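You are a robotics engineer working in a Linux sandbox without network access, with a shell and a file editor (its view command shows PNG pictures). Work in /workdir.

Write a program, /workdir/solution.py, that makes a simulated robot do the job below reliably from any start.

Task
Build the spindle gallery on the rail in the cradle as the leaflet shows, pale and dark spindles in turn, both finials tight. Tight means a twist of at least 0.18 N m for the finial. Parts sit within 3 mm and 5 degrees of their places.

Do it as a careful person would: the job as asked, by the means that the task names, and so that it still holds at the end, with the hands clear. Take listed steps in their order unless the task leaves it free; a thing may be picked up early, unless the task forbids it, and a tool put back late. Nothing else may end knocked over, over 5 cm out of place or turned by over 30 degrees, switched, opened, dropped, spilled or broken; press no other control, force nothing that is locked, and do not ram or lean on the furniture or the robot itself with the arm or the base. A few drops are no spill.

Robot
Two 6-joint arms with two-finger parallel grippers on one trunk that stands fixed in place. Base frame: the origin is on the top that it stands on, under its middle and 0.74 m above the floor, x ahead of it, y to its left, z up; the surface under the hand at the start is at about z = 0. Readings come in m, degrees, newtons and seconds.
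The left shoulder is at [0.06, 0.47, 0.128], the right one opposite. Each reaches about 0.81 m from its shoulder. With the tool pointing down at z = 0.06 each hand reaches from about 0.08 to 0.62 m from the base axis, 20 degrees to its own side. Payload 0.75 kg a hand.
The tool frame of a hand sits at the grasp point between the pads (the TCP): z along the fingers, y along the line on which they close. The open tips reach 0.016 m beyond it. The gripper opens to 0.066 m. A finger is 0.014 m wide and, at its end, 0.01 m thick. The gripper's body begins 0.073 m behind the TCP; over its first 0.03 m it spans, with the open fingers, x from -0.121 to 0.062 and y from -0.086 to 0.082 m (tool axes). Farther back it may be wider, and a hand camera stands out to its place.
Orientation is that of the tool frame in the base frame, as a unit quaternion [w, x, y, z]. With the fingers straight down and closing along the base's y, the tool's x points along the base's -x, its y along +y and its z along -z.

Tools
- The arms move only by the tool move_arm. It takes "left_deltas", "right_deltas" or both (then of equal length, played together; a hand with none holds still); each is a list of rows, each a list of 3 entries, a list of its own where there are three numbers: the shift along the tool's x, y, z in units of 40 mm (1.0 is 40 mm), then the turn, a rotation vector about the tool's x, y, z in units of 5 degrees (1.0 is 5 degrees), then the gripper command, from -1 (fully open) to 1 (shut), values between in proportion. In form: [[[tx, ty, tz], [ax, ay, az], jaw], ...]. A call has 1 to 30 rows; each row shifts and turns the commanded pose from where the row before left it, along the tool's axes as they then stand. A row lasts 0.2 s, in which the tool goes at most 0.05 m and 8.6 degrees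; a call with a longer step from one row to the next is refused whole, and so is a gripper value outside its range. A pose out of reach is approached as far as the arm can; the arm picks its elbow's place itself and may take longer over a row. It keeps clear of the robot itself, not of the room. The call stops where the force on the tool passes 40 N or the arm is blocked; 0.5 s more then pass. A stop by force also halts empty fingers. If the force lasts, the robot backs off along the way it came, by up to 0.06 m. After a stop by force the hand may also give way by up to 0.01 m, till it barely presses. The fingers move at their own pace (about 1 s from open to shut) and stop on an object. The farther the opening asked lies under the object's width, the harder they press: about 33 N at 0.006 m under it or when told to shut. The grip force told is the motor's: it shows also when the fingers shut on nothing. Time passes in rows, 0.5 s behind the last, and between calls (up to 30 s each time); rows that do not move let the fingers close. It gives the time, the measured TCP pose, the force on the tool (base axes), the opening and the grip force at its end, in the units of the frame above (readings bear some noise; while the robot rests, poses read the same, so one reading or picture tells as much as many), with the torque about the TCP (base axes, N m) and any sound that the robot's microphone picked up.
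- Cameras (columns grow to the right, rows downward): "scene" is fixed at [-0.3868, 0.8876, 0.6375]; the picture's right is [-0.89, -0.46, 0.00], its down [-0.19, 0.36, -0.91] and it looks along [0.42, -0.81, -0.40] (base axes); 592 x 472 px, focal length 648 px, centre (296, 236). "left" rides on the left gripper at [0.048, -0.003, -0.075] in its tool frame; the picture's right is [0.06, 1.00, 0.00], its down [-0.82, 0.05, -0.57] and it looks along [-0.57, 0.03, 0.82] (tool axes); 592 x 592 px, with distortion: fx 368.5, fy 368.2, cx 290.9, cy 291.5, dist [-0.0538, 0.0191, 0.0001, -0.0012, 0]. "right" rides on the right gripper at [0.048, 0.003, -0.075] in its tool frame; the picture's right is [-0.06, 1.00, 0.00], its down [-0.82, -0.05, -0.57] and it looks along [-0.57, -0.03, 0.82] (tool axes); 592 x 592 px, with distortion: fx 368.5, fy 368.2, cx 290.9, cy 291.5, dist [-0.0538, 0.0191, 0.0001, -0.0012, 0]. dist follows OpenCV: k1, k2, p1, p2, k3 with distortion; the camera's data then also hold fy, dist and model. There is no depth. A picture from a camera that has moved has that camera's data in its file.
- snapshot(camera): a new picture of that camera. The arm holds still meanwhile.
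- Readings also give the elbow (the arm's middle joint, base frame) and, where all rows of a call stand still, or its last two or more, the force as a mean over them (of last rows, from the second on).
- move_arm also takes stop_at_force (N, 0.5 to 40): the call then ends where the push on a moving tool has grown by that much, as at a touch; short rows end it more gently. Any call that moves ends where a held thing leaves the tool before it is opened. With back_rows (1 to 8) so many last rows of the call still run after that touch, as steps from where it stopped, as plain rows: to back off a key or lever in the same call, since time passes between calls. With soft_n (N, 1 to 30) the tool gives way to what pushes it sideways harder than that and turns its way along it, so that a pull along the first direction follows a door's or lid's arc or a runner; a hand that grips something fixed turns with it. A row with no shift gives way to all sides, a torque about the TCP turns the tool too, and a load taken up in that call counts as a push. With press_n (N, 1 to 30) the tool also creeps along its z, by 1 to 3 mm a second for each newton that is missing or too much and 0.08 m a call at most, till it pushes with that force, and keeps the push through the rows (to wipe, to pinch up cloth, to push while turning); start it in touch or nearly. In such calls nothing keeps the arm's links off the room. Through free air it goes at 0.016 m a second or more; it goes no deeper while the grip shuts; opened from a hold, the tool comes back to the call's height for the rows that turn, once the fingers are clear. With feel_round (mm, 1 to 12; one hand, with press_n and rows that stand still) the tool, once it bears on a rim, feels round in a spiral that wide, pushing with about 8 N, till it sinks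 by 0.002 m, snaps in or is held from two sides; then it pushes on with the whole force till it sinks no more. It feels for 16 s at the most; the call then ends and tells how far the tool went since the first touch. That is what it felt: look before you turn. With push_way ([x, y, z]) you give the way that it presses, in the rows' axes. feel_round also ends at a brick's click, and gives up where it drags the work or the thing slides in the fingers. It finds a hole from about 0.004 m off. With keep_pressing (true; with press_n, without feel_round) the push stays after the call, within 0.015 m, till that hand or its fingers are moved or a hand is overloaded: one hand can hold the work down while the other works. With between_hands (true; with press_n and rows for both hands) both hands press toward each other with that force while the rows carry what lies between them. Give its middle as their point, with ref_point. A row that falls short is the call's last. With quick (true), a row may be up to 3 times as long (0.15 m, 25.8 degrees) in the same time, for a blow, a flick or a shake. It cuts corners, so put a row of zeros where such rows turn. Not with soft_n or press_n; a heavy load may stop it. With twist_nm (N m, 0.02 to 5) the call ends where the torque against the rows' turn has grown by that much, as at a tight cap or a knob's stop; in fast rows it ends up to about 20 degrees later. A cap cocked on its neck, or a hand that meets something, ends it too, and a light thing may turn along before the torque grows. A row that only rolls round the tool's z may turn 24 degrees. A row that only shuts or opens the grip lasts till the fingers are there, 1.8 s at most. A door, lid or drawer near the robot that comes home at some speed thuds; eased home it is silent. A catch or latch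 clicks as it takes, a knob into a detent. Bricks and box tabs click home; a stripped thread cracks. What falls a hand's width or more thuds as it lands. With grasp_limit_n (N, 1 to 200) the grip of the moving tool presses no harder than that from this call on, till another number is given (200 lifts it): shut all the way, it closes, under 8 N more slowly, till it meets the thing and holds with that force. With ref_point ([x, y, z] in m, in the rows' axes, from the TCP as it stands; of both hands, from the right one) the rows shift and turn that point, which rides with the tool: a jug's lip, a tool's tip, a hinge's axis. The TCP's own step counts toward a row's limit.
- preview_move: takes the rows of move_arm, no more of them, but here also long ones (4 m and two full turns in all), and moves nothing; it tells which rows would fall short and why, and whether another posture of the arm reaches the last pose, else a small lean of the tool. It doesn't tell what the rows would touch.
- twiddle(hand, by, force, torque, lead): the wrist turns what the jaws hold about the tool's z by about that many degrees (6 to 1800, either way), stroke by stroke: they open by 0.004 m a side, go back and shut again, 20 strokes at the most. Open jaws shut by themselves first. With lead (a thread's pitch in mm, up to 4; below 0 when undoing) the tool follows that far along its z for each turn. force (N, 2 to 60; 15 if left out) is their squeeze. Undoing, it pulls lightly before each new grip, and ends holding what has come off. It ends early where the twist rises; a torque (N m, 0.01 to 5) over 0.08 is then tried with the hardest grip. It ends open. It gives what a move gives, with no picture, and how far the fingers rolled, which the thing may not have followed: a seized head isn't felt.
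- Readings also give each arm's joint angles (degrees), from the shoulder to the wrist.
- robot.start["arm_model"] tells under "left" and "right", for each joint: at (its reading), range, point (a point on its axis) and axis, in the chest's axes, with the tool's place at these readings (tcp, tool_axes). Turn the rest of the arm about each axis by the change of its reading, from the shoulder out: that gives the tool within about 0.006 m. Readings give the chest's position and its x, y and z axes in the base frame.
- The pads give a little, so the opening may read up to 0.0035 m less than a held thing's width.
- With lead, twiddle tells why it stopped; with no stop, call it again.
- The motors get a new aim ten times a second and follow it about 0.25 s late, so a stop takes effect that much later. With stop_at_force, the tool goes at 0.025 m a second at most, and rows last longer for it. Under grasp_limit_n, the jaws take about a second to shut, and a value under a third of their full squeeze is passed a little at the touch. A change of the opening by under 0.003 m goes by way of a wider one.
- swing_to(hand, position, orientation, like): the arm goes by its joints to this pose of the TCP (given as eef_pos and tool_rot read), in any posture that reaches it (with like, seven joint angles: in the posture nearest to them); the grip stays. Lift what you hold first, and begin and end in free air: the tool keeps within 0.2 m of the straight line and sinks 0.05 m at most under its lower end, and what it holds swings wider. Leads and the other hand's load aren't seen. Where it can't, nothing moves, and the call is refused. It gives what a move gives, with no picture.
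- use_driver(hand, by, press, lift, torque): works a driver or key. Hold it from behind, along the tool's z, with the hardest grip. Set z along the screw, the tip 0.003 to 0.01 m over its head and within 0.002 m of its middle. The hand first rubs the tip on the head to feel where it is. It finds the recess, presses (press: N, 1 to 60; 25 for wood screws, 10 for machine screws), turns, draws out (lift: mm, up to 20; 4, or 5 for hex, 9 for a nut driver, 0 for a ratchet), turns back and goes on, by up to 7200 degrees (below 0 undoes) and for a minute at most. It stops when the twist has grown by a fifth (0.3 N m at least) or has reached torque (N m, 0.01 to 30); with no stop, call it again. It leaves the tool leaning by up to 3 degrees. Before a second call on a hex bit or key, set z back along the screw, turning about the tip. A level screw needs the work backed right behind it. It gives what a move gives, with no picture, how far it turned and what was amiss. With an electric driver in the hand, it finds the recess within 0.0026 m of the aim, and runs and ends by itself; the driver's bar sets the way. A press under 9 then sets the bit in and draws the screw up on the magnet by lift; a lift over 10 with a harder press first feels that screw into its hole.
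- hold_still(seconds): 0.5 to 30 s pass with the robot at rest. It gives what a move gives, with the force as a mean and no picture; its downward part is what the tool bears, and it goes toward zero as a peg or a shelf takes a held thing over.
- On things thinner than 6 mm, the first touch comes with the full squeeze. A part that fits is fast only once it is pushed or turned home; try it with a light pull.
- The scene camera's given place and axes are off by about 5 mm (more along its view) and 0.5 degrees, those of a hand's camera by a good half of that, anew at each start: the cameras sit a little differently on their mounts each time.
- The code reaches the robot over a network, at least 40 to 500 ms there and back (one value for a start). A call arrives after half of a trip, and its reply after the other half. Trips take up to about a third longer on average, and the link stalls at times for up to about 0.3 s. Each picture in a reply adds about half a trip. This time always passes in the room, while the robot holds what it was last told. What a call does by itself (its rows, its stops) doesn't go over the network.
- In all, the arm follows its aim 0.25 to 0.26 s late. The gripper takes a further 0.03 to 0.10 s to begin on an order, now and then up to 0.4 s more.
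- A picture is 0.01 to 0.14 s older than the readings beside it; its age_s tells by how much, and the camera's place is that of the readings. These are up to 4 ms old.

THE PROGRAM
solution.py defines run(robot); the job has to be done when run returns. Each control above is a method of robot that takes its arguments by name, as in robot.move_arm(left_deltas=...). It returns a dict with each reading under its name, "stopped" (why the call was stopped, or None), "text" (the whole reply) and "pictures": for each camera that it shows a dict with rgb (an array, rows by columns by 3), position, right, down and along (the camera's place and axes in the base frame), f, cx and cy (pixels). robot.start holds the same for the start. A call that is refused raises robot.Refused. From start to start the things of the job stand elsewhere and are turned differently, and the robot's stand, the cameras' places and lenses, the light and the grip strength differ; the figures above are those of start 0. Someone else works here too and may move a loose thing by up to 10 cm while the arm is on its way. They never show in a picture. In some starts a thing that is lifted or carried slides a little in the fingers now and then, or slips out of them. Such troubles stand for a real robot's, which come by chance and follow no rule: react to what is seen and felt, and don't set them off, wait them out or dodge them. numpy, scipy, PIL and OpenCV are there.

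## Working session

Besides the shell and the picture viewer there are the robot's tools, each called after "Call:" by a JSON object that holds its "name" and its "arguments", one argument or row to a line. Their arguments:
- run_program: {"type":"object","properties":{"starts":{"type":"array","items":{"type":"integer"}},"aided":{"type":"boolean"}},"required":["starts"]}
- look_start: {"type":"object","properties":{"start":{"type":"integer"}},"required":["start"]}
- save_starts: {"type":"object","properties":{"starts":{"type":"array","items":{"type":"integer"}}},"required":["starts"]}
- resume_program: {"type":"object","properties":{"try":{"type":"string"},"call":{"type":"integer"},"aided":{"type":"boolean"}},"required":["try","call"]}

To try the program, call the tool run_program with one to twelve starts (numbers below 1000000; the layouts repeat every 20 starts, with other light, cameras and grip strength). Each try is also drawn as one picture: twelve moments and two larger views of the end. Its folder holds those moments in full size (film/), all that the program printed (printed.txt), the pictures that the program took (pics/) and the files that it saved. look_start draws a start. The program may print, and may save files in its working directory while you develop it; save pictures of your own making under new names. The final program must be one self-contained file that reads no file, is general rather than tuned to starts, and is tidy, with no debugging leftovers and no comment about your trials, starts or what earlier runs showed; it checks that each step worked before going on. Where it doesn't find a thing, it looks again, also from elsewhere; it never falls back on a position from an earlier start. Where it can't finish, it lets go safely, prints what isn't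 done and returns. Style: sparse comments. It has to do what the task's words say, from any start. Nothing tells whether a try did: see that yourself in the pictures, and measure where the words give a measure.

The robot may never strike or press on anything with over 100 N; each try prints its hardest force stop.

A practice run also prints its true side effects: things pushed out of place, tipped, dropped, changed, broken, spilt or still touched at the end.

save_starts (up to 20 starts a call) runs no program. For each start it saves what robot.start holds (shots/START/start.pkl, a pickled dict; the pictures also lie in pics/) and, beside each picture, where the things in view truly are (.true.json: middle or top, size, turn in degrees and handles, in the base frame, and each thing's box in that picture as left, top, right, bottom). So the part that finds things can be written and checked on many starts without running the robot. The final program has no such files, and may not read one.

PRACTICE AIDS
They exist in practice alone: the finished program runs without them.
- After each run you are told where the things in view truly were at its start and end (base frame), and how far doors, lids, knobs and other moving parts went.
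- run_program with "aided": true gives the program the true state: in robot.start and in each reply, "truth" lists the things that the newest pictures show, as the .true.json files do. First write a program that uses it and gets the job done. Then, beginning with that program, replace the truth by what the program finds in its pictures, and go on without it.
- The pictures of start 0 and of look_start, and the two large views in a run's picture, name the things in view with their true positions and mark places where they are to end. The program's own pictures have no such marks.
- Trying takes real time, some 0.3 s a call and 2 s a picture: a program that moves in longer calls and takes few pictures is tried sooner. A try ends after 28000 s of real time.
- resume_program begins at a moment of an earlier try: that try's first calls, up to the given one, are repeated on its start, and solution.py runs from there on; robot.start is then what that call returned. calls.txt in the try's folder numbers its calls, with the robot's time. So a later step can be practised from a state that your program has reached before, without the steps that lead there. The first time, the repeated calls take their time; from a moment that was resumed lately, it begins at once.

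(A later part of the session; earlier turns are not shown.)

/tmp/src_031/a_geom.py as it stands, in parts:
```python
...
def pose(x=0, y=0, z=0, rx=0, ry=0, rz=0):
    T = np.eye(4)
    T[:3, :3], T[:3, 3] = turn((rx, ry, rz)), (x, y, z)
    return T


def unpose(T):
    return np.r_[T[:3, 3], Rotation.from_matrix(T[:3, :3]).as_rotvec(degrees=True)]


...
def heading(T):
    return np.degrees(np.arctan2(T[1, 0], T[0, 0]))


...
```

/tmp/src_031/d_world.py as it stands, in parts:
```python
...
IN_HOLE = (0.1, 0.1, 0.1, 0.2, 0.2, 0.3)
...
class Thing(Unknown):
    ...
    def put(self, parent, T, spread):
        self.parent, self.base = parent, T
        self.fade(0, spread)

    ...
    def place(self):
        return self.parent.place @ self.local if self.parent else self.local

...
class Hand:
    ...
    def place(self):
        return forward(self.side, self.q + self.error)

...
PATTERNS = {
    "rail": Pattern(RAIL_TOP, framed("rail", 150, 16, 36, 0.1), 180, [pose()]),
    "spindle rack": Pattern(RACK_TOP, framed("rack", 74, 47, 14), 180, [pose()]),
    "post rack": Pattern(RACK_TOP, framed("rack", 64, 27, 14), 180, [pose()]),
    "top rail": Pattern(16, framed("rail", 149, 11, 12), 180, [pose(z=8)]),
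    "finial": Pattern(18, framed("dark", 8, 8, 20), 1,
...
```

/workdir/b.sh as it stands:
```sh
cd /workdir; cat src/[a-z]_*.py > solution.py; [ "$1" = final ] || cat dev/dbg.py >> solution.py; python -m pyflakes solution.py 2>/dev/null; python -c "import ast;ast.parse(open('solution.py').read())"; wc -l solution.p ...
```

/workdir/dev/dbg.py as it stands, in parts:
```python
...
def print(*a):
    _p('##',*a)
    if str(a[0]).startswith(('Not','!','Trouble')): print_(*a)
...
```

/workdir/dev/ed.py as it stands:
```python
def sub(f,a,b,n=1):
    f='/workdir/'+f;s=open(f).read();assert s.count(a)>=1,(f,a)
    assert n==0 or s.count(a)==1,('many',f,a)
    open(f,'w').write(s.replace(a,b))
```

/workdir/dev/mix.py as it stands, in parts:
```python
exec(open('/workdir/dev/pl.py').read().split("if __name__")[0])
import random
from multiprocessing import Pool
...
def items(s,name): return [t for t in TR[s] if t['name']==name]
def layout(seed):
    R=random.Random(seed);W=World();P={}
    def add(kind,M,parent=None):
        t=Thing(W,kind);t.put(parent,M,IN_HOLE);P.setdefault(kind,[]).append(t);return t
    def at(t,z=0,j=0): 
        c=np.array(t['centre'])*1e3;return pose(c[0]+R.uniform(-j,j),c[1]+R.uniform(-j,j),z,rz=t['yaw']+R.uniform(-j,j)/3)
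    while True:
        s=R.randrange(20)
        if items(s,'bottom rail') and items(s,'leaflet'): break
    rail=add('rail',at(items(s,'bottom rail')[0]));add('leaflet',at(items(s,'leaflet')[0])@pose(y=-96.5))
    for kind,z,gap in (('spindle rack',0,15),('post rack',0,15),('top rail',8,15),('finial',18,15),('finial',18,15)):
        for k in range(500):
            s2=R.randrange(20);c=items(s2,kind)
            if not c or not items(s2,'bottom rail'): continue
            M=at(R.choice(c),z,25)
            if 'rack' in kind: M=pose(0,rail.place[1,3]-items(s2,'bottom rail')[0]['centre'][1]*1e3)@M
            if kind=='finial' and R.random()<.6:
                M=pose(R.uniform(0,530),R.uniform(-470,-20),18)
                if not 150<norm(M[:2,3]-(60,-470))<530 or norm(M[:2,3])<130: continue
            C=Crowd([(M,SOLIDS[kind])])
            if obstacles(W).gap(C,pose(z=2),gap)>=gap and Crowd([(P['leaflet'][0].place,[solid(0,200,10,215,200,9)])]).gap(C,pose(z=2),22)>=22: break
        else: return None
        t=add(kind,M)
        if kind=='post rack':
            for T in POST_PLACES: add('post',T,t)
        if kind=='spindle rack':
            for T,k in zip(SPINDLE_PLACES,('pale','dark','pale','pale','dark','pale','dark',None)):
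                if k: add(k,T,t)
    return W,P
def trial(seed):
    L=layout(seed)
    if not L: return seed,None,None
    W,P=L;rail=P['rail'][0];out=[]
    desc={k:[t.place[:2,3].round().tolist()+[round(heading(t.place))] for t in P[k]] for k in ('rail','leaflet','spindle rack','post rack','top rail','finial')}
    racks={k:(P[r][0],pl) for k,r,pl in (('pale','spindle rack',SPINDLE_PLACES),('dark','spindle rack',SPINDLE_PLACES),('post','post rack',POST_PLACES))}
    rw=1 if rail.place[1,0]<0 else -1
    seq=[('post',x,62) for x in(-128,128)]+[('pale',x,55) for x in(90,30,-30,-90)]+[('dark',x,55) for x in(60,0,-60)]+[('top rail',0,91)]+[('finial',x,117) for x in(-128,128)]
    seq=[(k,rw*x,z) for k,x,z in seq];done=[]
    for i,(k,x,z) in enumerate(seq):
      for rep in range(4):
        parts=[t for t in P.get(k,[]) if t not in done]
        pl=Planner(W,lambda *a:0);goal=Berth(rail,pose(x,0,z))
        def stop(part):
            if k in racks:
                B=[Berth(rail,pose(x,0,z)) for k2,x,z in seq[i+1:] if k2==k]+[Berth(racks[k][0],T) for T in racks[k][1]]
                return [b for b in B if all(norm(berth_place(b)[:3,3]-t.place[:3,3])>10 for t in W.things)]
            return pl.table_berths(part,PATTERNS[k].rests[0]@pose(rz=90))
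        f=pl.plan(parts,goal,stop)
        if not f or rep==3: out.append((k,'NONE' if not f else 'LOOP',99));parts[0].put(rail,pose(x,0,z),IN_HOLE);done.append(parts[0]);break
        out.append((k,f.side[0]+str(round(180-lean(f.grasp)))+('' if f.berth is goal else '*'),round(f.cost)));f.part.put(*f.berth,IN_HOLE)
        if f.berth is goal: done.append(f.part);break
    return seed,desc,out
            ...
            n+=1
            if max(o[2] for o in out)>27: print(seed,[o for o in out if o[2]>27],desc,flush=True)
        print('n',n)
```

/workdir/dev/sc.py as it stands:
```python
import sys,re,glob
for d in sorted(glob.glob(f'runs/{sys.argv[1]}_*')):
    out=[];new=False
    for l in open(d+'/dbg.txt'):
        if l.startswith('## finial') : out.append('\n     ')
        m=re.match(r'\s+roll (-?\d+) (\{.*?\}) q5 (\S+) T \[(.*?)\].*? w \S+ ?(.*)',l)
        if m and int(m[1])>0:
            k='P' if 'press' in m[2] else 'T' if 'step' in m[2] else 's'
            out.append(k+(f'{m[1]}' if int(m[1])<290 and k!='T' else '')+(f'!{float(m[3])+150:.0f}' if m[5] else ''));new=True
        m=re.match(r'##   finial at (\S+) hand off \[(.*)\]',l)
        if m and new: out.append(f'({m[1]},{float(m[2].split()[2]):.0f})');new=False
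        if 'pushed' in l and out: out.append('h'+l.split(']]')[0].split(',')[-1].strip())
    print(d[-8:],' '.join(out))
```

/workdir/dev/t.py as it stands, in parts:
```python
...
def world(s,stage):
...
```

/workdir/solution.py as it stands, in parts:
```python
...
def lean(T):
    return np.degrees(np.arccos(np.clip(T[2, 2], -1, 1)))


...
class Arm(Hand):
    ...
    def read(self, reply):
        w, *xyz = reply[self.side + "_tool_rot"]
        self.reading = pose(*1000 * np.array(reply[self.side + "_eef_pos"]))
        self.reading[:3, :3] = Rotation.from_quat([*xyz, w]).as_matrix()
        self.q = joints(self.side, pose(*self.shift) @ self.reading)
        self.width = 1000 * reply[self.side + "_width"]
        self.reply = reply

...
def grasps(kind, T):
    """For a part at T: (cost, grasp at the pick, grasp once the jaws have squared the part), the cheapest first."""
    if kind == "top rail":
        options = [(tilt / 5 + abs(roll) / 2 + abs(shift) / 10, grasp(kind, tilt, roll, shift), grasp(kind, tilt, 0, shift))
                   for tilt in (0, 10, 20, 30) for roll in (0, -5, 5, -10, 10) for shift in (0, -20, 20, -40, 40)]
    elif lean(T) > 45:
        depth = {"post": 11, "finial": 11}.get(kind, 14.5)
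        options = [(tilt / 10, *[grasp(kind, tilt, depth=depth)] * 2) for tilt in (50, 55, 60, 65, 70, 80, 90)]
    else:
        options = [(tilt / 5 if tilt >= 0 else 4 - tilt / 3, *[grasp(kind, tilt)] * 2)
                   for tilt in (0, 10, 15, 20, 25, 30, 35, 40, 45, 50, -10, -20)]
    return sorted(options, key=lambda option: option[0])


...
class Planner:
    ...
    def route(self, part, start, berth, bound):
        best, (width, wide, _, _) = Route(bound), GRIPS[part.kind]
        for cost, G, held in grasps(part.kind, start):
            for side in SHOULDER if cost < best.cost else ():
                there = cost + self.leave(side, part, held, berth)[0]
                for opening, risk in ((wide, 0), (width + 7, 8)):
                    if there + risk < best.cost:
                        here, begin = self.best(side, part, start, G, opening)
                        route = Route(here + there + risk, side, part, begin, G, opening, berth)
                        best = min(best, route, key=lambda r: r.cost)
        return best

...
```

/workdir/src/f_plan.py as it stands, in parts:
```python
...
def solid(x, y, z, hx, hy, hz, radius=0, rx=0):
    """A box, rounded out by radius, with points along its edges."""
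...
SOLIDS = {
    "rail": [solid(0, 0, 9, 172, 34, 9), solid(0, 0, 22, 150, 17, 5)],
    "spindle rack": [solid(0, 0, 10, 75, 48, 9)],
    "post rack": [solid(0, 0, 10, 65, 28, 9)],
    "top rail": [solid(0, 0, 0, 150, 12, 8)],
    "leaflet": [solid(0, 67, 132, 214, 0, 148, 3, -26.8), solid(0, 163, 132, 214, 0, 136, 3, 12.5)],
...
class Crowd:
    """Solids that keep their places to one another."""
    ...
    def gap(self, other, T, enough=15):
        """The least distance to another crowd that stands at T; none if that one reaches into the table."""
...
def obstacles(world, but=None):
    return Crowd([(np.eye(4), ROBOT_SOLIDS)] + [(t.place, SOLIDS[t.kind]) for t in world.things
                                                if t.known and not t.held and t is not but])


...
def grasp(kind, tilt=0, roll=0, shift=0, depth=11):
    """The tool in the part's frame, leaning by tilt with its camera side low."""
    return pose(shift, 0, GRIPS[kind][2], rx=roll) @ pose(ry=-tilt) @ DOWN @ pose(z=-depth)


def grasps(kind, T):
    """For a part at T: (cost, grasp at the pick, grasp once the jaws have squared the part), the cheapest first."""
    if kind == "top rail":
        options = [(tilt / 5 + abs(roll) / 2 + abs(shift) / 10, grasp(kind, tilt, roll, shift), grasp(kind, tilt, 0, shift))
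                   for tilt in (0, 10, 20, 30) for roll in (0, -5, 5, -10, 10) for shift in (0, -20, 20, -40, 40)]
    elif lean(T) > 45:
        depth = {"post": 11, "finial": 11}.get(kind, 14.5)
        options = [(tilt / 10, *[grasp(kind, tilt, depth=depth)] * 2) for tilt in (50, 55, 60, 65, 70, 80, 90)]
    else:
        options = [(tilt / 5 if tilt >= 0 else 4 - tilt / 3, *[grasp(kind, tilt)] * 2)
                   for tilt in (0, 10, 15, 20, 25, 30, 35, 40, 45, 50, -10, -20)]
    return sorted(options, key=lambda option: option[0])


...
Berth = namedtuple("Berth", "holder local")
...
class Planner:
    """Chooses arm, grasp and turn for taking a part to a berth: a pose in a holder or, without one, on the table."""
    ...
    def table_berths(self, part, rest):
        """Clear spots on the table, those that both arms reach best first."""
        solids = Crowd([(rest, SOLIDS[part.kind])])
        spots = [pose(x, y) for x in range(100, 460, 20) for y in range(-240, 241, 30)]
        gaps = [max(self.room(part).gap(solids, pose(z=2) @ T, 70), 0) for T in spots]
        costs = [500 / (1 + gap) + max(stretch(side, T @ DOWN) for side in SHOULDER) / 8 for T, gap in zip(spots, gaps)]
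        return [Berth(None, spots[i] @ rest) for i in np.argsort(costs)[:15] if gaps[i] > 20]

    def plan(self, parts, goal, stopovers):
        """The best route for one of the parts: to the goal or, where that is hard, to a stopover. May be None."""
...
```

```bash
cd /workdir; sed -n 14,50p runs/032_start181/dbg.txt | cut -c1-170
```

```text
   send r 23  -> [316.7 -36.2 148.6] F [1.7, 1.4, 2.2] w 65.8 
   send r 1  -> [316.5 -36.2 145. ] F [-3.1, -4.8, -0.5] w 41.9 
look 8 right t 615.2 at [316.6 -36.2 145.1] w 41.9
   fit 8 top rail  1.0 [1. 1.] 173 step [ 3.87 -0.04 -1.72  0.04 -0.04 -0.09] sd [1.01 0.08 0.82 0.44 0.32 0.06]
   send r 8  -> [315.4 -33.2  56.4] F [0.7, 1.4, 3.0] w 41.9 
look 9 right t 618.1 at [315.8 -33.1  56.1] w 41.9
   fit 9 top rail  1.0 [1. 1.] 230 step [ 0.94 -0.76  1.02 -0.09 -0.1  -0.02] sd [0.96 0.06 0.28 0.43 0.22 0.04]
   send r 2  -> [316.  -35.1  33.2] F [1.3, 1.9, 1.7] w 41.9 
look 10 right t 619.9 at [315.9 -35.3  32.5] w 41.9
   fit 10 top rail  1.0 [1. 1.] 253 step [-0.2   0.23  0.21 -0.01  0.01 -0.  ] sd [0.92 0.05 0.18 0.41 0.16 0.04]
   send r 1  -> [316.4 -34.9  21.5] F [0.8, 1.2, 2.6] w 41.9 
look 11 right t 621.4 at [316.3 -35.2  21.5] w 41.9
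   fit 11 top rail  1.0 [1. 1.] 265 step [-0.11 -0.09  0.29  0.   -0.   -0.02] sd [0.88 0.05 0.14 0.4  0.13 0.03]
   send r 1 {'grasp_limit_n': 200} -> [316.5 -35.6  19.2] F [-2.9, -4.8, 2.6] w 23.1 
   send r 3  -> [315.6 -37.4  32.6] F [-0.3, -0.5, -4.7] w 23.1 
   send r 3  -> [314.2 -39.6  65.3] F [-0.2, -1.3, -4.4] w 23.1 
look 12 right t 625.9 at [313.9 -39.5  65.9] w 23.1
   fit 12 top rail held 1.0 [1. 1.] 269 step [ 0.09 -0.29  0.98  3.66 -0.01  0.14] sd [0.93 0.17 0.13 1.6  0.14 0.03] local [  0.39  -0.2  -10.27  -1.36  -0.06  -0.07]
   send r 10  -> [238.1 -89.  149.6] F [4.0, 6.5, 0.3] w 23.1 
look 13 right t 629.7 at [238.1 -89.  149.9] w 23.1
   fit 13 top rail held 0.9 [0.9  0.98] 270 step [ 0.16  0.08  0.12  0.72  0.08 -0.02] sd [0.75 0.12 0.13 1.09 0.12 0.03] local [  0.55  -0.12 -10.17  -0.64   0.02  -0.09
   fit 13 rail  None [0. 0.] 8 step [ 0.09  2.05  0.05  0.21  0.02 -0.17] sd [3.05 3.03 2.35 0.46 0.51 0.48]
##   sight [[0.4, -1.7, 49.1], [0.4, -0.8, 48.4]]
   send r 3  -> [200.7 -89.8 146.1] F [2.8, 7.7, 0.7] w 23.1 
look 14 right t 631.6 at [200.7 -90.  146.3] w 23.1
   fit 14 top rail held 0.94 [0.94 0.99] 247 step [-0.01  0.03 -0.03  0.27 -0.02 -0.03] sd [0.65 0.09 0.13 0.85 0.11 0.03] local [  0.54  -0.09 -10.2   -0.37  -0.    -0.1
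   fit 14 rail  0.87 [0.87 0.86] 333 step [-1.32  0.32  0.95  0.17  0.24 -0.1 ] sd [0.17 0.15 0.33 0.1  0.12 0.08]
##   sight [[-1.5, 35.9, 44.4], [-1.5, 36.2, 43.7]]
   send r 6  -> [269.9 -91.1 144.1] F [-3.4, -6.6, -3.1] w 23.1 
look 15 right t 634.4 at [270.2 -90.6 144.4] w 23.1
   fit 15 top rail held 0.93 [0.93 0.99] 243 step [-0.05  0.02  0.04  0.07  0.01  0.01] sd [0.59 0.08 0.13 0.74 0.11 0.03] local [  0.49  -0.08 -10.16  -0.3    0.01  -0.0
   fit 15 rail  0.91 [0.91 0.91] 280 step [-0.29 -0.27  0.42 -0.01  0.04  0.05] sd [0.18 0.13 0.33 0.08 0.11 0.08]
##   sight [[-1.5, -33.0, 43.5], [-1.5, -34.4, 42.2]]
   send r 5  -> [238.7 -88.  138.4] F [4.1, 7.9, 1.8] w 23.1 
look 16 right t 637.1 at [238.4 -87.8 138.4] w 23.1
   fit 16 top rail held 0.86 [0.86 0.97] 270 step [-0.02 -0.01 -0.05  0.06 -0.03  0.01] sd [0.55 0.07 0.13 0.66 0.1  0.03] local [  0.47  -0.08 -10.21  -0.23  -0.02  -0.0
   fit 16 rail  1.0 [1. 1.] 54 step [ 0.45  0.2  -0.3  -0.01 -0.07 -0.07] sd [0.66 0.14 0.63 0.14 0.14 0.08]
```

View /workdir/runs/032_start181/film.png

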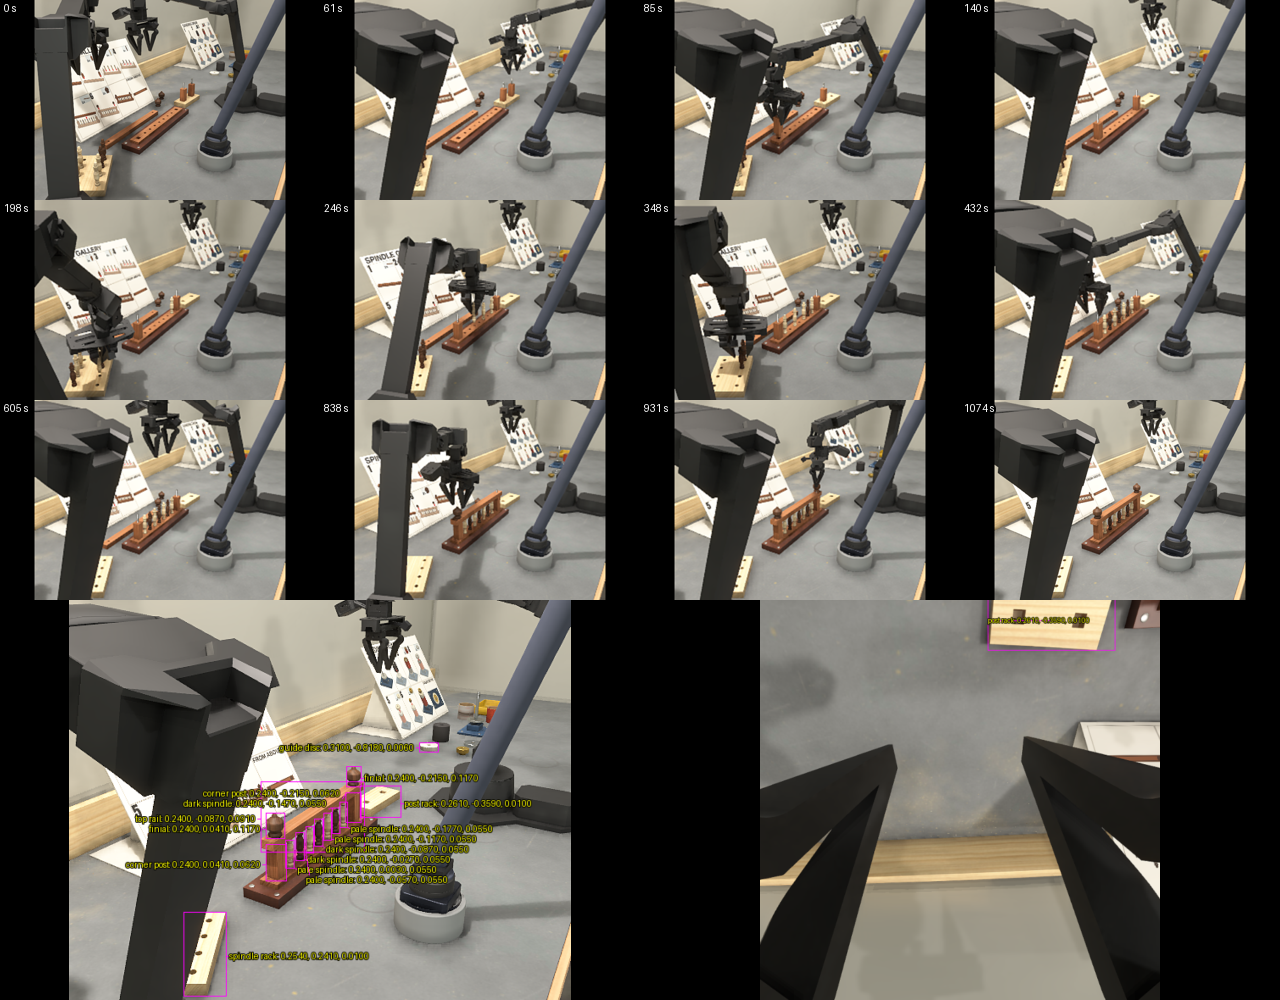

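```bash
cd /workdir; sed -n 1,14p runs/032_start181/dbg.txt | cut -c1-170; grep -n "locate top\|Trouble" runs/031_start181/dbg.txt | head -8 | cut -c1-150; grep -n "top rail" runs/031_start181/dbg.txt | sed -n 1,14p | cut -c1-150; cat runs/031_start181/printed.txt | head -20 | cut -c1-200
```

```text
look 1 right t 600.6 at [191.4 -31.6 321.6] w 65.8
look 2 right t 600.6 at [191.3 -31.6 321.7] w 65.8
look 3 right t 600.6 at [191.3 -31.5 321.7] w 65.8
look 4 right t 600.6 at [191.3 -31.5 321.7] w 65.8
look 5 right t 600.6 at [191.2 -31.5 321.8] w 65.8
look 6 right t 600.6 at [191.2 -31.4 321.8] w 65.8
   send r 5  -> [193.  -28.5 302.7] F [-1.8, -3.7, -0.7] w 65.8 
look 7 right t 605.1 at [193.5 -28.2 302. ] w 65.8
   fit 7 rail  0.91 [0.91 0.83] 963 step [-0.    0.25  0.37  0.04  0.01 -0.01] sd [0.24 0.19 0.62 0.13 0.13 0.08]
   fit 7 top rail  0.2 [0.2 0.3] 284 step [ 0.14 -0.53 -5.64  0.04 -0.01 -0.35] sd [0.38 0.26 0.87 0.33 0.28 0.15]
   fit 7 top rail  1.0 [1. 1.] 173 step [14.22 -2.23 -0.29 -0.02  0.03  1.29] sd [0.85 0.35 0.75 0.22 0.22 0.13]
locate top rail True [315.2 -38.3   8. ] 89.3
## top rail right 4.0 lean 5 [ 0.  0. 91.]
   send r 23  -> [316.7 -36.2 148.6] F [1.7, 1.4, 2.2] w 65.8 
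35:locate top rail True [313.  -34.8   8. ] 89.4
560:## Trouble: the top rail is not where it was
572:locate top rail True [366.5 -17.3   8. ] 85.9
573:## Trouble: there is no way to bring the top rail to its seat
583:locate top rail False
592:locate top rail True [366.6 -17.5   8. ] 85.8
593:## Trouble: there is no way to bring the top rail to its seat
604:locate top rail False
34:   fit 3 top rail  1.0 [1. 1.] 232 step [ 3.24 -1.4  -0.21 -0.12 -0.04  1.41] sd [0.37 0.22 0.98 0.35 0.29 0.08]
35:locate top rail True [313.  -34.8   8. ] 89.4
550:## top rail right 4.2 lean 5 [ 0.  0. 91.]
555:   fit 104 top rail  1.0 [1. 1.] 173 step [ 2.61 -1.52 -0.81 -0.08 -0.04 -0.03] sd [0.99 0.08 0.82 0.43 0.32 0.06]
558:   fit 105 top rail  0.0 [0. 0.] 231 step [ 0. -0.  0. -0. -0. -0.] sd [3.08 2.35 1.91 0.48 0.51 0.74]
559:   fit 105 top rail  0.04 [0.04 0.32] 252 step [44.24  6.75  4.28 -0.48 -1.16  6.61] sd [4.35 7.96 1.68 0.46 0.45 3.58]
560:## Trouble: the top rail is not where it was
570:   fit 107 top rail  0.16 [0.16 0.27] 286 step [ 0.1  -0.57 -3.35  0.13 -0.14 -0.01] sd [0.39 0.29 0.92 0.34 0.29 0.18]
571:   fit 107 top rail  0.94 [0.94 0.98] 180 step [-2.19 -4.16 -0.14 -0.03  0.01 -2.11] sd [0.52 0.47 0.77 0.23 0.22 0.16]
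572:locate top rail True [366.5 -17.3   8. ] 85.9
573:## Trouble: there is no way to bring the top rail to its seat
582:   fit 109 top rail  0.17 [0.17 0.31] 290 step [ 0.05 -0.39 -2.95  0.1  -0.09 -0.04] sd [0.37 0.28 0.88 0.34 0.29 0.16]
583:locate top rail False
589:   fit 109 top rail  0.16 [0.16 0.31] 291 step [ 0.06 -0.42 -3.    0.1  -0.09 -0.06] sd [0.37 0.28 0.88 0.34 0.29 0.16]
! shifted 61 pale  0.88 [ 0.2 -0.1  0.9  0.3 -2.2 -0. ]
Trouble: the top rail is not where it was
Trouble: there is no way to bring the top rail to its seat
Trouble: there is no way to bring the top rail to its seat
Trouble: there is no way to bring the top rail to its seat
Trouble: there is no way to bring the top rail to its seat
Trouble: there is no way to bring the top rail to its seat
Trouble: there is no way to bring the top rail to its seat
Not done: top rail
Not done: finial
Not done: finial
real 968 cpu 165 looks 121
```

```bash
cd /workdir; sed -i "s/out.append((k,f.side\[0\]+str(round(180-lean(f.grasp)))+/out.append((k,f.side[0]+str(round(180-lean(f.grasp)))+('N' if f.opening!=GRIPS[k][1] else '')+/" dev/mix.py
sed -i "s/if max(o\[2\] for o in out)>27: print(seed,\[o for o in out if o\[2\]>27\],desc,flush=True)/if any(o[2]>27 or 'N' in o[1] for o in out): print(seed,[o for o in out if o[2]>27 or 'N' in o[1]],desc if max(o[2] for o in out)>90 else '',flush=True)/; s/gap(C,pose(z=2),22)>=22/gap(C,pose(z=2),22)>=GAP/; s/^import random/import random;GAP=int(os.environ.get('GAP',22))/" dev/mix.py
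sed -i "s/obstacles(W).gap(C,pose(z=2),gap)>=gap and/obstacles(W).gap(C,pose(z=2),gap)>=min(gap,GAP) and/" dev/mix.py
GAP=7 timeout 560 python dev/mix.py 1000 1100 2 2>&1 | cut -c1-330
sh b.sh; python - <<'E'
s=open('/workdir/solution.py').read()
s=s.replace("for opening, risk in ((wide, 0), (width + 7, 8)):","for opening, risk in ((wide, 9), (width + 7, 0)):").replace("tilt / 5 + abs(roll) / 2 +","tilt / 5 + abs(abs(roll) - 10) / 2 +")
open('/workdir/solution.py','w').write(s)
E
grep -n "wide, 9\|abs(abs" solution.py
```

```text
1008 [('top rail', 'NONE', 99)] {'rail': [[240.0, -88.0, -90]], 'leaflet': [[403.0, -148.0, -92]], 'spindle rack': [[264.0, 238.0, -50]], 'post rack': [[317.0, -427.0, -114]], 'top rail': [[384.0, -13.0, -92]], 'finial': [[-10.0, -297.0, 164], [89.0, -99.0, 0]]}
1020 [('top rail', 'r5N', 32)] 
1035 [('top rail', 'r5N', 14)] 
1037 [('top rail', 'r5N', 25)] 
1057 [('top rail', 'r5N', 18)] 
1063 [('top rail', 'r5N', 15)] 
1081 [('top rail', 'r5N', 16)] 
n 100
1665 solution.py
909:        options = [(tilt / 5 + abs(abs(roll) - 10) / 2 + abs(shift) / 10, grasp(kind, tilt, roll, shift), grasp(kind, tilt, 0, shift))
985:                for opening, risk in ((wide, 9), (width + 7, 0)):
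```

```bash
cd /workdir; sed -i 's/for shift in (0, -20, 20, -40, 40)\]/for shift in (0, -20, 20, -40, 40, -75, 75)]/' src/f_plan.py; awk 'length>124' src/*.py | wc -l; awk '{print length}' src/*.py | sort -n | tail -3
cat > /tmp/t9.py <<'EOF'
exec(open('/workdir/dev/mix.py').read().split("if __name__")[0])
import itertools
def one(seed):
    R=random.Random(seed);s=R.randrange(20)
    if not(items(s,'bottom rail') and items(s,'leaflet') and items(s,'top rail')): return None
    W,P=world(s);top=P['top rail'][0];rail=P['rail'][0]
    for t,x in zip(P.get('post',[]),(-128,128)): t.put(rail,pose(x,0,62),IN_HOLE)
    for t,x in zip(P.get('pale',[])+P.get('dark',[]),(90,30,-30,-90,60,0,-60)): t.put(rail,pose(x,0,55),IN_HOLE)
    for k in range(200):
        a=R.uniform(0,6.283);d=R.uniform(30,100);M=pose(d*np.cos(a),d*np.sin(a))@top.place@pose(rz=R.uniform(-15,15))
        C=Crowd([(M,SOLIDS['top rail'])])
        g=obstacles(W,but=top).gap(C,pose(z=2),30)
        if g>=4 and Crowd([(P['leaflet'][0].place,[solid(0,200,10,215,200,9)])]).gap(C,pose(z=2),22)>=4: break
    else: return None
    top.put(None,M,IN_HOLE);pl=Planner(W,lambda *a:0);t=time.process_time()
    f=pl.plan([top],Berth(rail,pose(0,0,91)),lambda p:pl.table_berths(p,PATTERNS[p.kind].rests[0]@pose(rz=90)))
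    return seed,s,M[:2,3].round().tolist(),round(heading(M)),round(g),f and (round(f.cost),f.side,f.opening,unpose(f.grasp@inv(grasp('top rail'))).round().tolist(),f.berth.holder is not None),round(time.process_time()-t,1)
with Pool(2) as p:
    n=0
    for r in p.imap_unordered(one,range(200)):
        if r:
            n+=1
            if not r[5] or r[5][0]>16: print(*r,flush=True)
    print(n)
EOF
timeout 570 python /tmp/t9.py
```

```text
1
124
124
127Traceback (most recent call last):
  File "/tmp/t9.py", line 1, in <module>
    exec(open('/workdir/dev/mix.py').read().split("if __name__")[0])
    ~~~~^^^^^^^^^^^^^^^^^^^^^^^^^^^^^^^^^^^^^^^^^^^^^^^^^^^^^^^^^^^^
  File "<string>", line 1
    exec(open('/workdir/dev/pl.py').read().split("
                                                 ^
SyntaxError: unterminated string literal (detected at line 1)
```

```bash
cd /workdir; sed -i "1s/.*/exec(open('\/workdir\/dev\/mix.py').read().rsplit('if __name__',1)[0])/" /tmp/t9.py; timeout 570 python /tmp/t9.py
```

```text
49 2 [405.0, -40.0] -90 18 (18, 'right', 42, [0.0, 0.0, 0.0, 5.0, -0.0, -0.0], True) 1.1
51 7 [349.0, 51.0] -88 7 (24, 'right', 31, [-75.0, 0.0, 0.0, 5.0, -0.0, -0.0], True) 6.6
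53 19 [464.0, 54.0] -86 8 None 6.2
57 1 [371.0, -85.0] -91 8 (28, 'right', 31, [0.0, -0.0, 0.0, -10.0, 0.0, -0.0], True) 4.9
91 2 [400.0, -96.0] -92 8 (19, 'right', 31, [20.0, 0.0, 0.0, 5.0, -0.0, -0.0], True) 4.6
100 4 [346.0, -27.0] -92 6 None 7.1
137 2 [480.0, -71.0] -94 4 (19, 'right', 31, [-40.0, -0.0, 0.0, -5.0, -0.0, 0.0], True) 5.3
151 13 [345.0, -70.0] -88 5 None 6.6
195
```

```bash
cd /workdir; cat > /tmp/e2.py <<'EOF'
exec(open('/workdir/dev/ed.py').read())
s=open('src/f_plan.py').read()
a=s[s.index('        options = [(tilt / 5 + abs(roll)'):s.index('    elif lean(T) > 45:')]
sub('src/f_plan.py',a,'''        options = [(tilt / 5 + abs(roll) / 2 + abs(x) / 10, grasp(kind, tilt, roll, x), grasp(kind, tilt, 0, x))
                   for tilt in (0, 10, 20, 30) for roll in (0, -5, 5, -10, 10) for x in (0, -20, 20, -40, 40, -75, 75)]
''')
EOF
python /tmp/e2.py; sh b.sh; python - <<'E'
s=open('/workdir/solution.py').read()
s=s.replace("for opening, risk in ((wide, 0), (width + 7, 8)):","for opening, risk in ((wide, 9), (width + 7, 0)):").replace("tilt / 5 + abs(roll) / 2 + abs(x) / 10","tilt / 5 + abs(abs(roll) - 10) / 2 + abs(abs(x) - 75) / 10")
open('/workdir/solution.py','w').write(s)
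E
grep -n "wide, 9\|abs(abs" solution.py
```

```text
1665 solution.py
909:        options = [(tilt / 5 + abs(abs(roll) - 10) / 2 + abs(abs(x) - 75) / 10, grasp(kind, tilt, roll, x), grasp(kind, tilt, 0, x))
985:                for opening, risk in ((wide, 9), (width + 7, 0)):
```

Call:
{"name": "run_program", "arguments": {
  "starts": [181,142,147,153]
}}

```text
start 181: the program ran to its end; ended at 893 s after 520 calls; force stops 0; side effects: none; picture: runs/033_start181/film.png
truly, at the start (base frame, m): top rail middle [0.319, -0.037, 0.008], turned -91.0 degrees; pale spindle middle [0.202, 0.267, 0.047], turned -57.0 degrees; dark spindle middle [0.242, 0.207, 0.047], turned -57.0 degrees; pale spindle middle [0.222, 0.237, 0.047], turned -57.0 degrees; dark spindle middle [0.261, 0.177, 0.047], turned -57.0 degrees; pale spindle middle [0.289, 0.238, 0.047], turned -57.0 degrees; dark spindle middle [0.249, 0.298, 0.047], turned -57.0 degrees; pale spindle middle [0.269, 0.268, 0.047], turned -57.0 degrees; corner post middle [0.266, -0.328, 0.054], turned -94.0 degrees; corner post middle [0.261, -0.397, 0.054], turned -94.0 degrees; finial middle [0.352, -0.261, 0.018], turned -21.0 degrees; finial middle [0.38, -0.338, 0.018], turned 8.0 degrees; leaflet middle [0.492, -0.085, 0.133], turned -92.0 degrees; bottom rail middle [0.24, -0.088, 0.018], turned -90.0 degrees; spindle rack middle [0.255, 0.237, 0.01], turned -57.0 degrees; post rack middle [0.263, -0.363, 0.01], turned -94.0 degrees
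truly, at the end (base frame, m): top rail middle [0.24, -0.087, 0.091], turned -90.0 degrees; pale spindle middle [0.24, -0.177, 0.055], turned -105.0 degrees; dark spindle middle [0.24, -0.087, 0.055], turned -90.0 degrees; pale spindle middle [0.24, -0.117, 0.055], turned -89.0 degrees; dark spindle middle [0.24, -0.027, 0.055], turned -102.0 degrees; pale spindle middle [0.24, -0.057, 0.055], turned -75.0 degrees; dark spindle middle [0.24, -0.147, 0.055], turned -77.0 degrees; pale spindle middle [0.24, 0.003, 0.055], turned 90.0 degrees; corner post middle [0.24, -0.216, 0.062], turned -2.0 degrees; corner post middle [0.24, 0.041, 0.062], turned -2.0 degrees; finial middle [0.24, -0.216, 0.117], turned -41.0 degrees; finial middle [0.24, 0.041, 0.117], turned 65.0 degrees; post rack middle [0.262, -0.363, 0.01], turned -95.0 degrees; spindle rack middle [0.252, 0.239, 0.01], turned -57.0 degrees
! shifted 73 pale held 0.85 [ 0.5  0.1  0.6  0.1 -1.9 -0. ]
! shifted 176 finial  0.78 [-0.3  0.6 -0.7  0.5  0.1  0. ]
real 1250 cpu 166 looks 183

start 142: the program ran to its end; ended at 930 s after 551 calls; force stops 0; side effects: none; picture: runs/033_start142/film.png
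truly, at the start (base frame, m): top rail middle [0.458, -0.118, 0.008], turned -85.0 degrees; pale spindle middle [0.266, 0.274, 0.047], turned -122.0 degrees; dark spindle middle [0.228, 0.213, 0.047], turned -122.0 degrees; pale spindle middle [0.247, 0.244, 0.047], turned -122.0 degrees; dark spindle middle [0.209, 0.183, 0.047], turned -122.0 degrees; pale spindle middle [0.275, 0.184, 0.047], turned -122.0 degrees; dark spindle middle [0.314, 0.244, 0.047], turned -122.0 degrees; pale spindle middle [0.294, 0.214, 0.047], turned -122.0 degrees; corner post middle [0.406, -0.37, 0.054], turned -117.0 degrees; corner post middle [0.374, -0.432, 0.054], turned -117.0 degrees; finial middle [0.221, -0.45, 0.018], turned 32.0 degrees; finial middle [0.168, -0.274, 0.018], turned 161.0 degrees; bottom rail middle [0.34, -0.088, 0.018], turned -90.0 degrees; spindle rack middle [0.261, 0.214, 0.01], turned -122.0 degrees; leaflet middle [0.603, -0.117, 0.133], turned -91.0 degrees; post rack middle [0.39, -0.401, 0.01], turned -117.0 degrees
truly, at the end (base frame, m): top rail middle [0.34, -0.088, 0.091], turned -90.0 degrees; pale spindle middle [0.34, -0.117, 0.055], turned -75.0 degrees; dark spindle middle [0.34, -0.028, 0.055], turned -150.0 degrees; pale spindle middle [0.34, -0.058, 0.055], turned -89.0 degrees; dark spindle middle [0.34, -0.148, 0.055], turned 123.0 degrees; pale spindle middle [0.34, -0.177, 0.055], turned 94.0 degrees; dark spindle middle [0.34, -0.088, 0.055], turned -135.0 degrees; pale spindle middle [0.34, 0.002, 0.055], turned -90.0 degrees; corner post middle [0.34, -0.215, 0.062], turned -92.0 degrees; corner post middle [0.34, 0.04, 0.062], turned -2.0 degrees; finial middle [0.34, -0.215, 0.117], turned 58.0 degrees; finial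 middle [0.34, 0.04, 0.117], turned 136.0 degrees; post rack middle [0.39, -0.402, 0.01], turned -118.0 degrees; spindle rack middle [0.259, 0.216, 0.01], turned -123.0 degrees
! shifted 38 pale held 0.86 [ 0.2  0.  -2.1  0.1  0.1 -0. ]
! shifted 180 finial  0.68 [-0.7  0.4 -0.5  0.3  0.4 -0. ]
! shifted 183 finial  0.79 [-0.6  0.4 -0.7  0.3  0.4 -0. ]
real 1368 cpu 201 looks 198

start 147: the program ran to its end; ended at 942 s after 577 calls; force stops 0; side effects: none; picture: runs/033_start147/film.png
truly, at the start (base frame, m): top rail middle [0.38, 0.059, 0.008], turned -93.0 degrees; pale spindle middle [0.239, 0.402, 0.047], turned -89.0 degrees; dark spindle middle [0.24, 0.33, 0.047], turned -89.0 degrees; pale spindle middle [0.239, 0.366, 0.047], turned -89.0 degrees; dark spindle middle [0.24, 0.294, 0.047], turned -89.0 degrees; pale spindle middle [0.296, 0.331, 0.047], turned -89.0 degrees; dark spindle middle [0.295, 0.403, 0.047], turned -89.0 degrees; pale spindle middle [0.295, 0.367, 0.047], turned -89.0 degrees; corner post middle [0.252, -0.218, 0.054], turned -124.0 degrees; corner post middle [0.213, -0.276, 0.054], turned -124.0 degrees; finial middle [0.274, -0.39, 0.018], turned -53.0 degrees; bottom rail middle [0.29, 0.012, 0.018], turned -90.0 degrees; leaflet middle [0.538, -0.065, 0.133], turned -85.0 degrees; spindle rack middle [0.267, 0.348, 0.01], turned -89.0 degrees; post rack middle [0.232, -0.247, 0.01], turned -124.0 degrees
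truly, at the end (base frame, m): top rail middle [0.29, 0.013, 0.091], turned -90.0 degrees; pale spindle middle [0.29, -0.077, 0.055], turned -122.0 degrees; dark spindle middle [0.29, 0.073, 0.055], turned -135.0 degrees; pale spindle middle [0.29, 0.043, 0.055], turned -59.0 degrees; dark spindle middle [0.29, 0.013, 0.055], turned -90.0 degrees; pale spindle middle [0.29, -0.017, 0.055], turned -59.0 degrees; dark spindle middle [0.29, -0.047, 0.055], turned -167.0 degrees; pale spindle middle [0.29, 0.103, 0.055], turned -114.0 degrees; corner post middle [0.29, 0.141, 0.062], turned -2.0 degrees; corner post middle [0.29, -0.115, 0.062], turned -92.0 degrees; finial middle [0.29, 0.141, 0.117], turned -32.0 degrees; finial middle [0.29, -0.115, 0.117], turned -87.0 degrees; spindle rack middle [0.26, 0.351, 0.01], turned -90.0 degrees; post rack middle [0.231, -0.247, 0.01], turned -124.0 degrees; guide disc middle [0.36, -0.718, 0.006], turned -90.0 degrees; rubber drum middle [0.36, -0.818, 0.025], turned -90.0 degrees
! shifted 60 pale held 0.82 [ 1.8  0.7 -2.6  1.1  1.9  0. ]
! shifted 178 finial  0.77 [-0.5  0.6 -0.5  0.5  0.1 -0. ]
! shifted 184 finial  0.77 [-0.2  0.4 -0.1  0.4  0.1 -0. ]
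real 1337 cpu 167 looks 188

start 153: the program ran to its end; ended at 782 s after 529 calls; force stops 0; side effects: none; picture: runs/033_start153/film.png
truly, at the start (base frame, m): top rail middle [0.38, -0.009, 0.008], turned -90.0 degrees; pale spindle middle [0.129, 0.278, 0.047], turned -78.0 degrees; dark spindle middle [0.144, 0.208, 0.047], turned -78.0 degrees; pale spindle middle [0.137, 0.243, 0.047], turned -78.0 degrees; dark spindle middle [0.152, 0.173, 0.047], turned -78.0 degrees; pale spindle middle [0.199, 0.22, 0.047], turned -78.0 degrees; dark spindle middle [0.184, 0.29, 0.047], turned -78.0 degrees; pale spindle middle [0.192, 0.255, 0.047], turned -78.0 degrees; corner post middle [0.373, -0.292, 0.054], turned -108.0 degrees; corner post middle [0.352, -0.358, 0.054], turned -108.0 degrees; finial middle [0.146, -0.283, 0.018], turned 40.0 degrees; finial middle [0.097, -0.097, 0.018], turned -143.0 degrees; bottom rail middle [0.29, -0.038, 0.018], turned -90.0 degrees; leaflet middle [0.546, -0.014, 0.133], turned -85.0 degrees; spindle rack middle [0.168, 0.231, 0.01], turned -78.0 degrees; post rack middle [0.362, -0.325, 0.01], turned -108.0 degrees
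truly, at the end (base frame, m): top rail middle [0.29, -0.037, 0.091], turned -90.0 degrees; pale spindle middle [0.29, -0.127, 0.055], turned -58.0 degrees; dark spindle middle [0.29, 0.023, 0.055], turned -89.0 degrees; pale spindle middle [0.29, -0.067, 0.055], turned -58.0 degrees; dark spindle middle [0.29, -0.037, 0.055], turned -89.0 degrees; pale spindle middle [0.29, -0.007, 0.055], turned -134.0 degrees; dark spindle middle [0.29, -0.097, 0.055], turned -89.0 degrees; pale spindle middle [0.29, 0.053, 0.055], turned -89.0 degrees; corner post middle [0.29, -0.165, 0.062], turned -92.0 degrees; corner post middle [0.29, 0.091, 0.062], turned -2.0 degrees; finial middle [0.291, -0.165, 0.117], turned 47.0 degrees; finial middle [0.29, 0.091, 0.117], turned -164.0 degrees; post rack middle [0.362, -0.329, 0.01], turned -109.0 degrees; spindle rack middle [0.167, 0.235, 0.01], turned -78.0 degrees; guide disc middle [0.36, -0.768, 0.006], turned -90.0 degrees
! shifted 63 pale  0.93 [ 0.4  0.  -0.4 -0.3 -1.9 -0. ]
! retry dark -4 [[-3.6, -1.1, 9.1]]
real 1195 cpu 181 looks 187
```

```bash
cd /workdir; for r in runs/033*; do echo $r; grep -A40 "## top rail" $r/dbg.txt | grep "## top\|grasp_limit\|held" | head -4 | cut -c1-190; grep "## top rail" -A200 $r/dbg.txt | grep "pushed" | head -3; done; python dev/sc.py 033 2>&1 | tail -12 | cut -c1-200
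```

```text
runs/033_start142
## top rail right 0.8 lean 10 [ 0.  0. 91.]
   send r 1 {'grasp_limit_n': 200} -> [ 469.2 -191.5   21.9] F [-0.5, 0.1, 7.0] w 23.2 
   fit 124 top rail held 0.98 [0.98 1.  ] 329 step [ 1.34  0.15  1.7  -6.73  0.08  0.13] sd [0.07 0.2  0.22 1.64 0.1  0.03] local [ 76.52  -0.16 -12.23   3.55  -0.02  -0.23]
   fit 125 top rail held 0.96 [0.96 1.  ] 329 step [ 0.04 -0.09 -0.05 -0.91  0.   -0.01] sd [0.06 0.16 0.18 1.28 0.08 0.03] local [ 76.55  -0.24 -12.29   2.65  -0.02  -0.23]
##   pushed [[0.1, 1.0, 16.5], [0.1, 0.9, 16.3]]
##   pushed [[-0.6, 1.6, -0.8], [-0.6, 1.2, -0.6]]
##   pushed [[0.2, 0.0, 6.5]]
runs/033_start147
## top rail right 5.5 lean 11 [ 0.  0. 91.]
   send r 1 {'grasp_limit_n': 200} -> [381.5 -19.3  19.7] F [0.6, -3.0, 5.4] w 23.0 
   fit 115 top rail held 0.98 [0.98 0.9 ] 296 step [ 0.11 -0.02  0.76  2.64  0.   -0.09] sd [0.07 0.14 0.14 1.31 0.07 0.03] local [ 74.74   0.04 -24.56  -2.07  10.11   0.38]
   fit 116 top rail held 0.97 [0.97 1.  ] 296 step [-0.05 -0.04  0.04  0.01  0.07 -0.01] sd [0.06 0.11 0.13 0.99 0.07 0.03] local [ 74.7    0.02 -24.52  -2.07  10.17   0.37]
##   pushed [[2.7, 1.5, 19.3], [2.7, 0.8, 19.8]]
##   pushed [[0.9, -1.1, -0.9], [0.9, -1.7, -0.1]]
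##   pushed [[-0.5, -0.2, 4.0]]
runs/033_start153
## top rail right 0.5 lean 10 [ 0.  0. 91.]
   send r 1 {'grasp_limit_n': 200} -> [376. -87.  21.] F [-0.6, -0.4, 8.5] w 23.0 
   fit 119 top rail held 1.0 [1. 1.] 291 step [ 0.31 -1.41  1.79  4.34 -0.08 -0.4 ] sd [0.08 0.24 0.18 2.19 0.09 0.03] local [ 74.7   -1.05 -11.63  -5.72   0.2   -0.34]
   fit 120 top rail held 0.9 [0.9  0.94] 292 step [ 0.13  0.11 -0.09  1.48  0.   -0.03] sd [0.09 0.2  0.14 1.85 0.08 0.03] local [ 74.82  -0.94 -11.74  -4.24   0.2   -0.37]
##   pushed [[-0.5, 1.5, 18.1], [-0.5, 1.0, 17.2]]
##   pushed [[1.4, -0.8, -1.1], [1.4, 0.2, -0.6]]
##   pushed [[2.2, 0.4, 4.9]]
runs/033_start181
## top rail left 0.4 lean 10 [ 0.  0. 91.]
   send l 1 {'grasp_limit_n': 200} -> [317.4  39.8  21.7] F [1.3, -2.0, 9.6] w 23.1 
   fit 111 top rail held 0.99 [0.99 0.98] 299 step [ 1.52  1.28  1.39 -3.49  0.05  0.34] sd [0.1  0.21 0.18 1.93 0.09 0.03] local [ 76.98   1.   -12.7    6.37   0.2    0.25]
   fit 112 top rail held 0.85 [0.85 0.96] 299 step [-0.09 -0.12 -0.12 -1.38 -0.03  0.01] sd [0.09 0.18 0.15 1.57 0.09 0.03] local [ 76.9    0.89 -12.83   5.     0.17   0.26]
##   pushed [[1.6, 0.9, 17.8], [1.6, -0.1, 16.5]]
##   pushed [[0.8, 1.3, -0.4], [0.8, 0.5, 0.7]]
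##   pushed [[-0.0, 0.3, 4.5]]
      h3.3 P152 (4.01,0) s (2.42,2) s (1.78,2) s (0.87,2) s (-0.02,3) s (-0.89,3) s (-1.77,3) s!218 (-2.5,1) T!20
start147 
      
      h4.0 P115 (4.45,2) s (3.59,3) s (2.85,3) s (2.09,3) s (0.99,4) s (0.08,3) s (-1.07,3) s!263 (-1.92,1) T!28 
      h3.7 P171 (4.64,3) s (3.64,4) s (2.7,4) s (0.79,2) s (0.28,4) s (-0.25,3) s (-1.25,2) s!207 (-1.52,1) T!33
start153 
      h4.9 P119 (4.59,4) s (3.93,2) s (3.1,2) s (2.26,4) s (1.36,3) s (0.47,2) s (-0.39,5) s!275 (-1.23,0) T!20 
      h3.3 P184 (4.64,4) s (3.79,4) s (2.66,3) s (1.97,3) s (0.99,2) s (0.15,4) s (-0.69,4) s!200 (-1.29,1) T!14
start181 
      
      h4.5 P129 (4.32,0) s (3.73,2) s (2.89,3) s (2.08,2) s (1.18,3) s (0.18,0) s (-0.44,4) s!246 (-1.35,2) T!29 
      h4.1 P183 (5.31,0) s (4.54,3) s (3.41,2) s (2.6,2) s (1.06,2) s (0.65,2) s (-0.12,2) s!201 (-0.61,0) T!36
```

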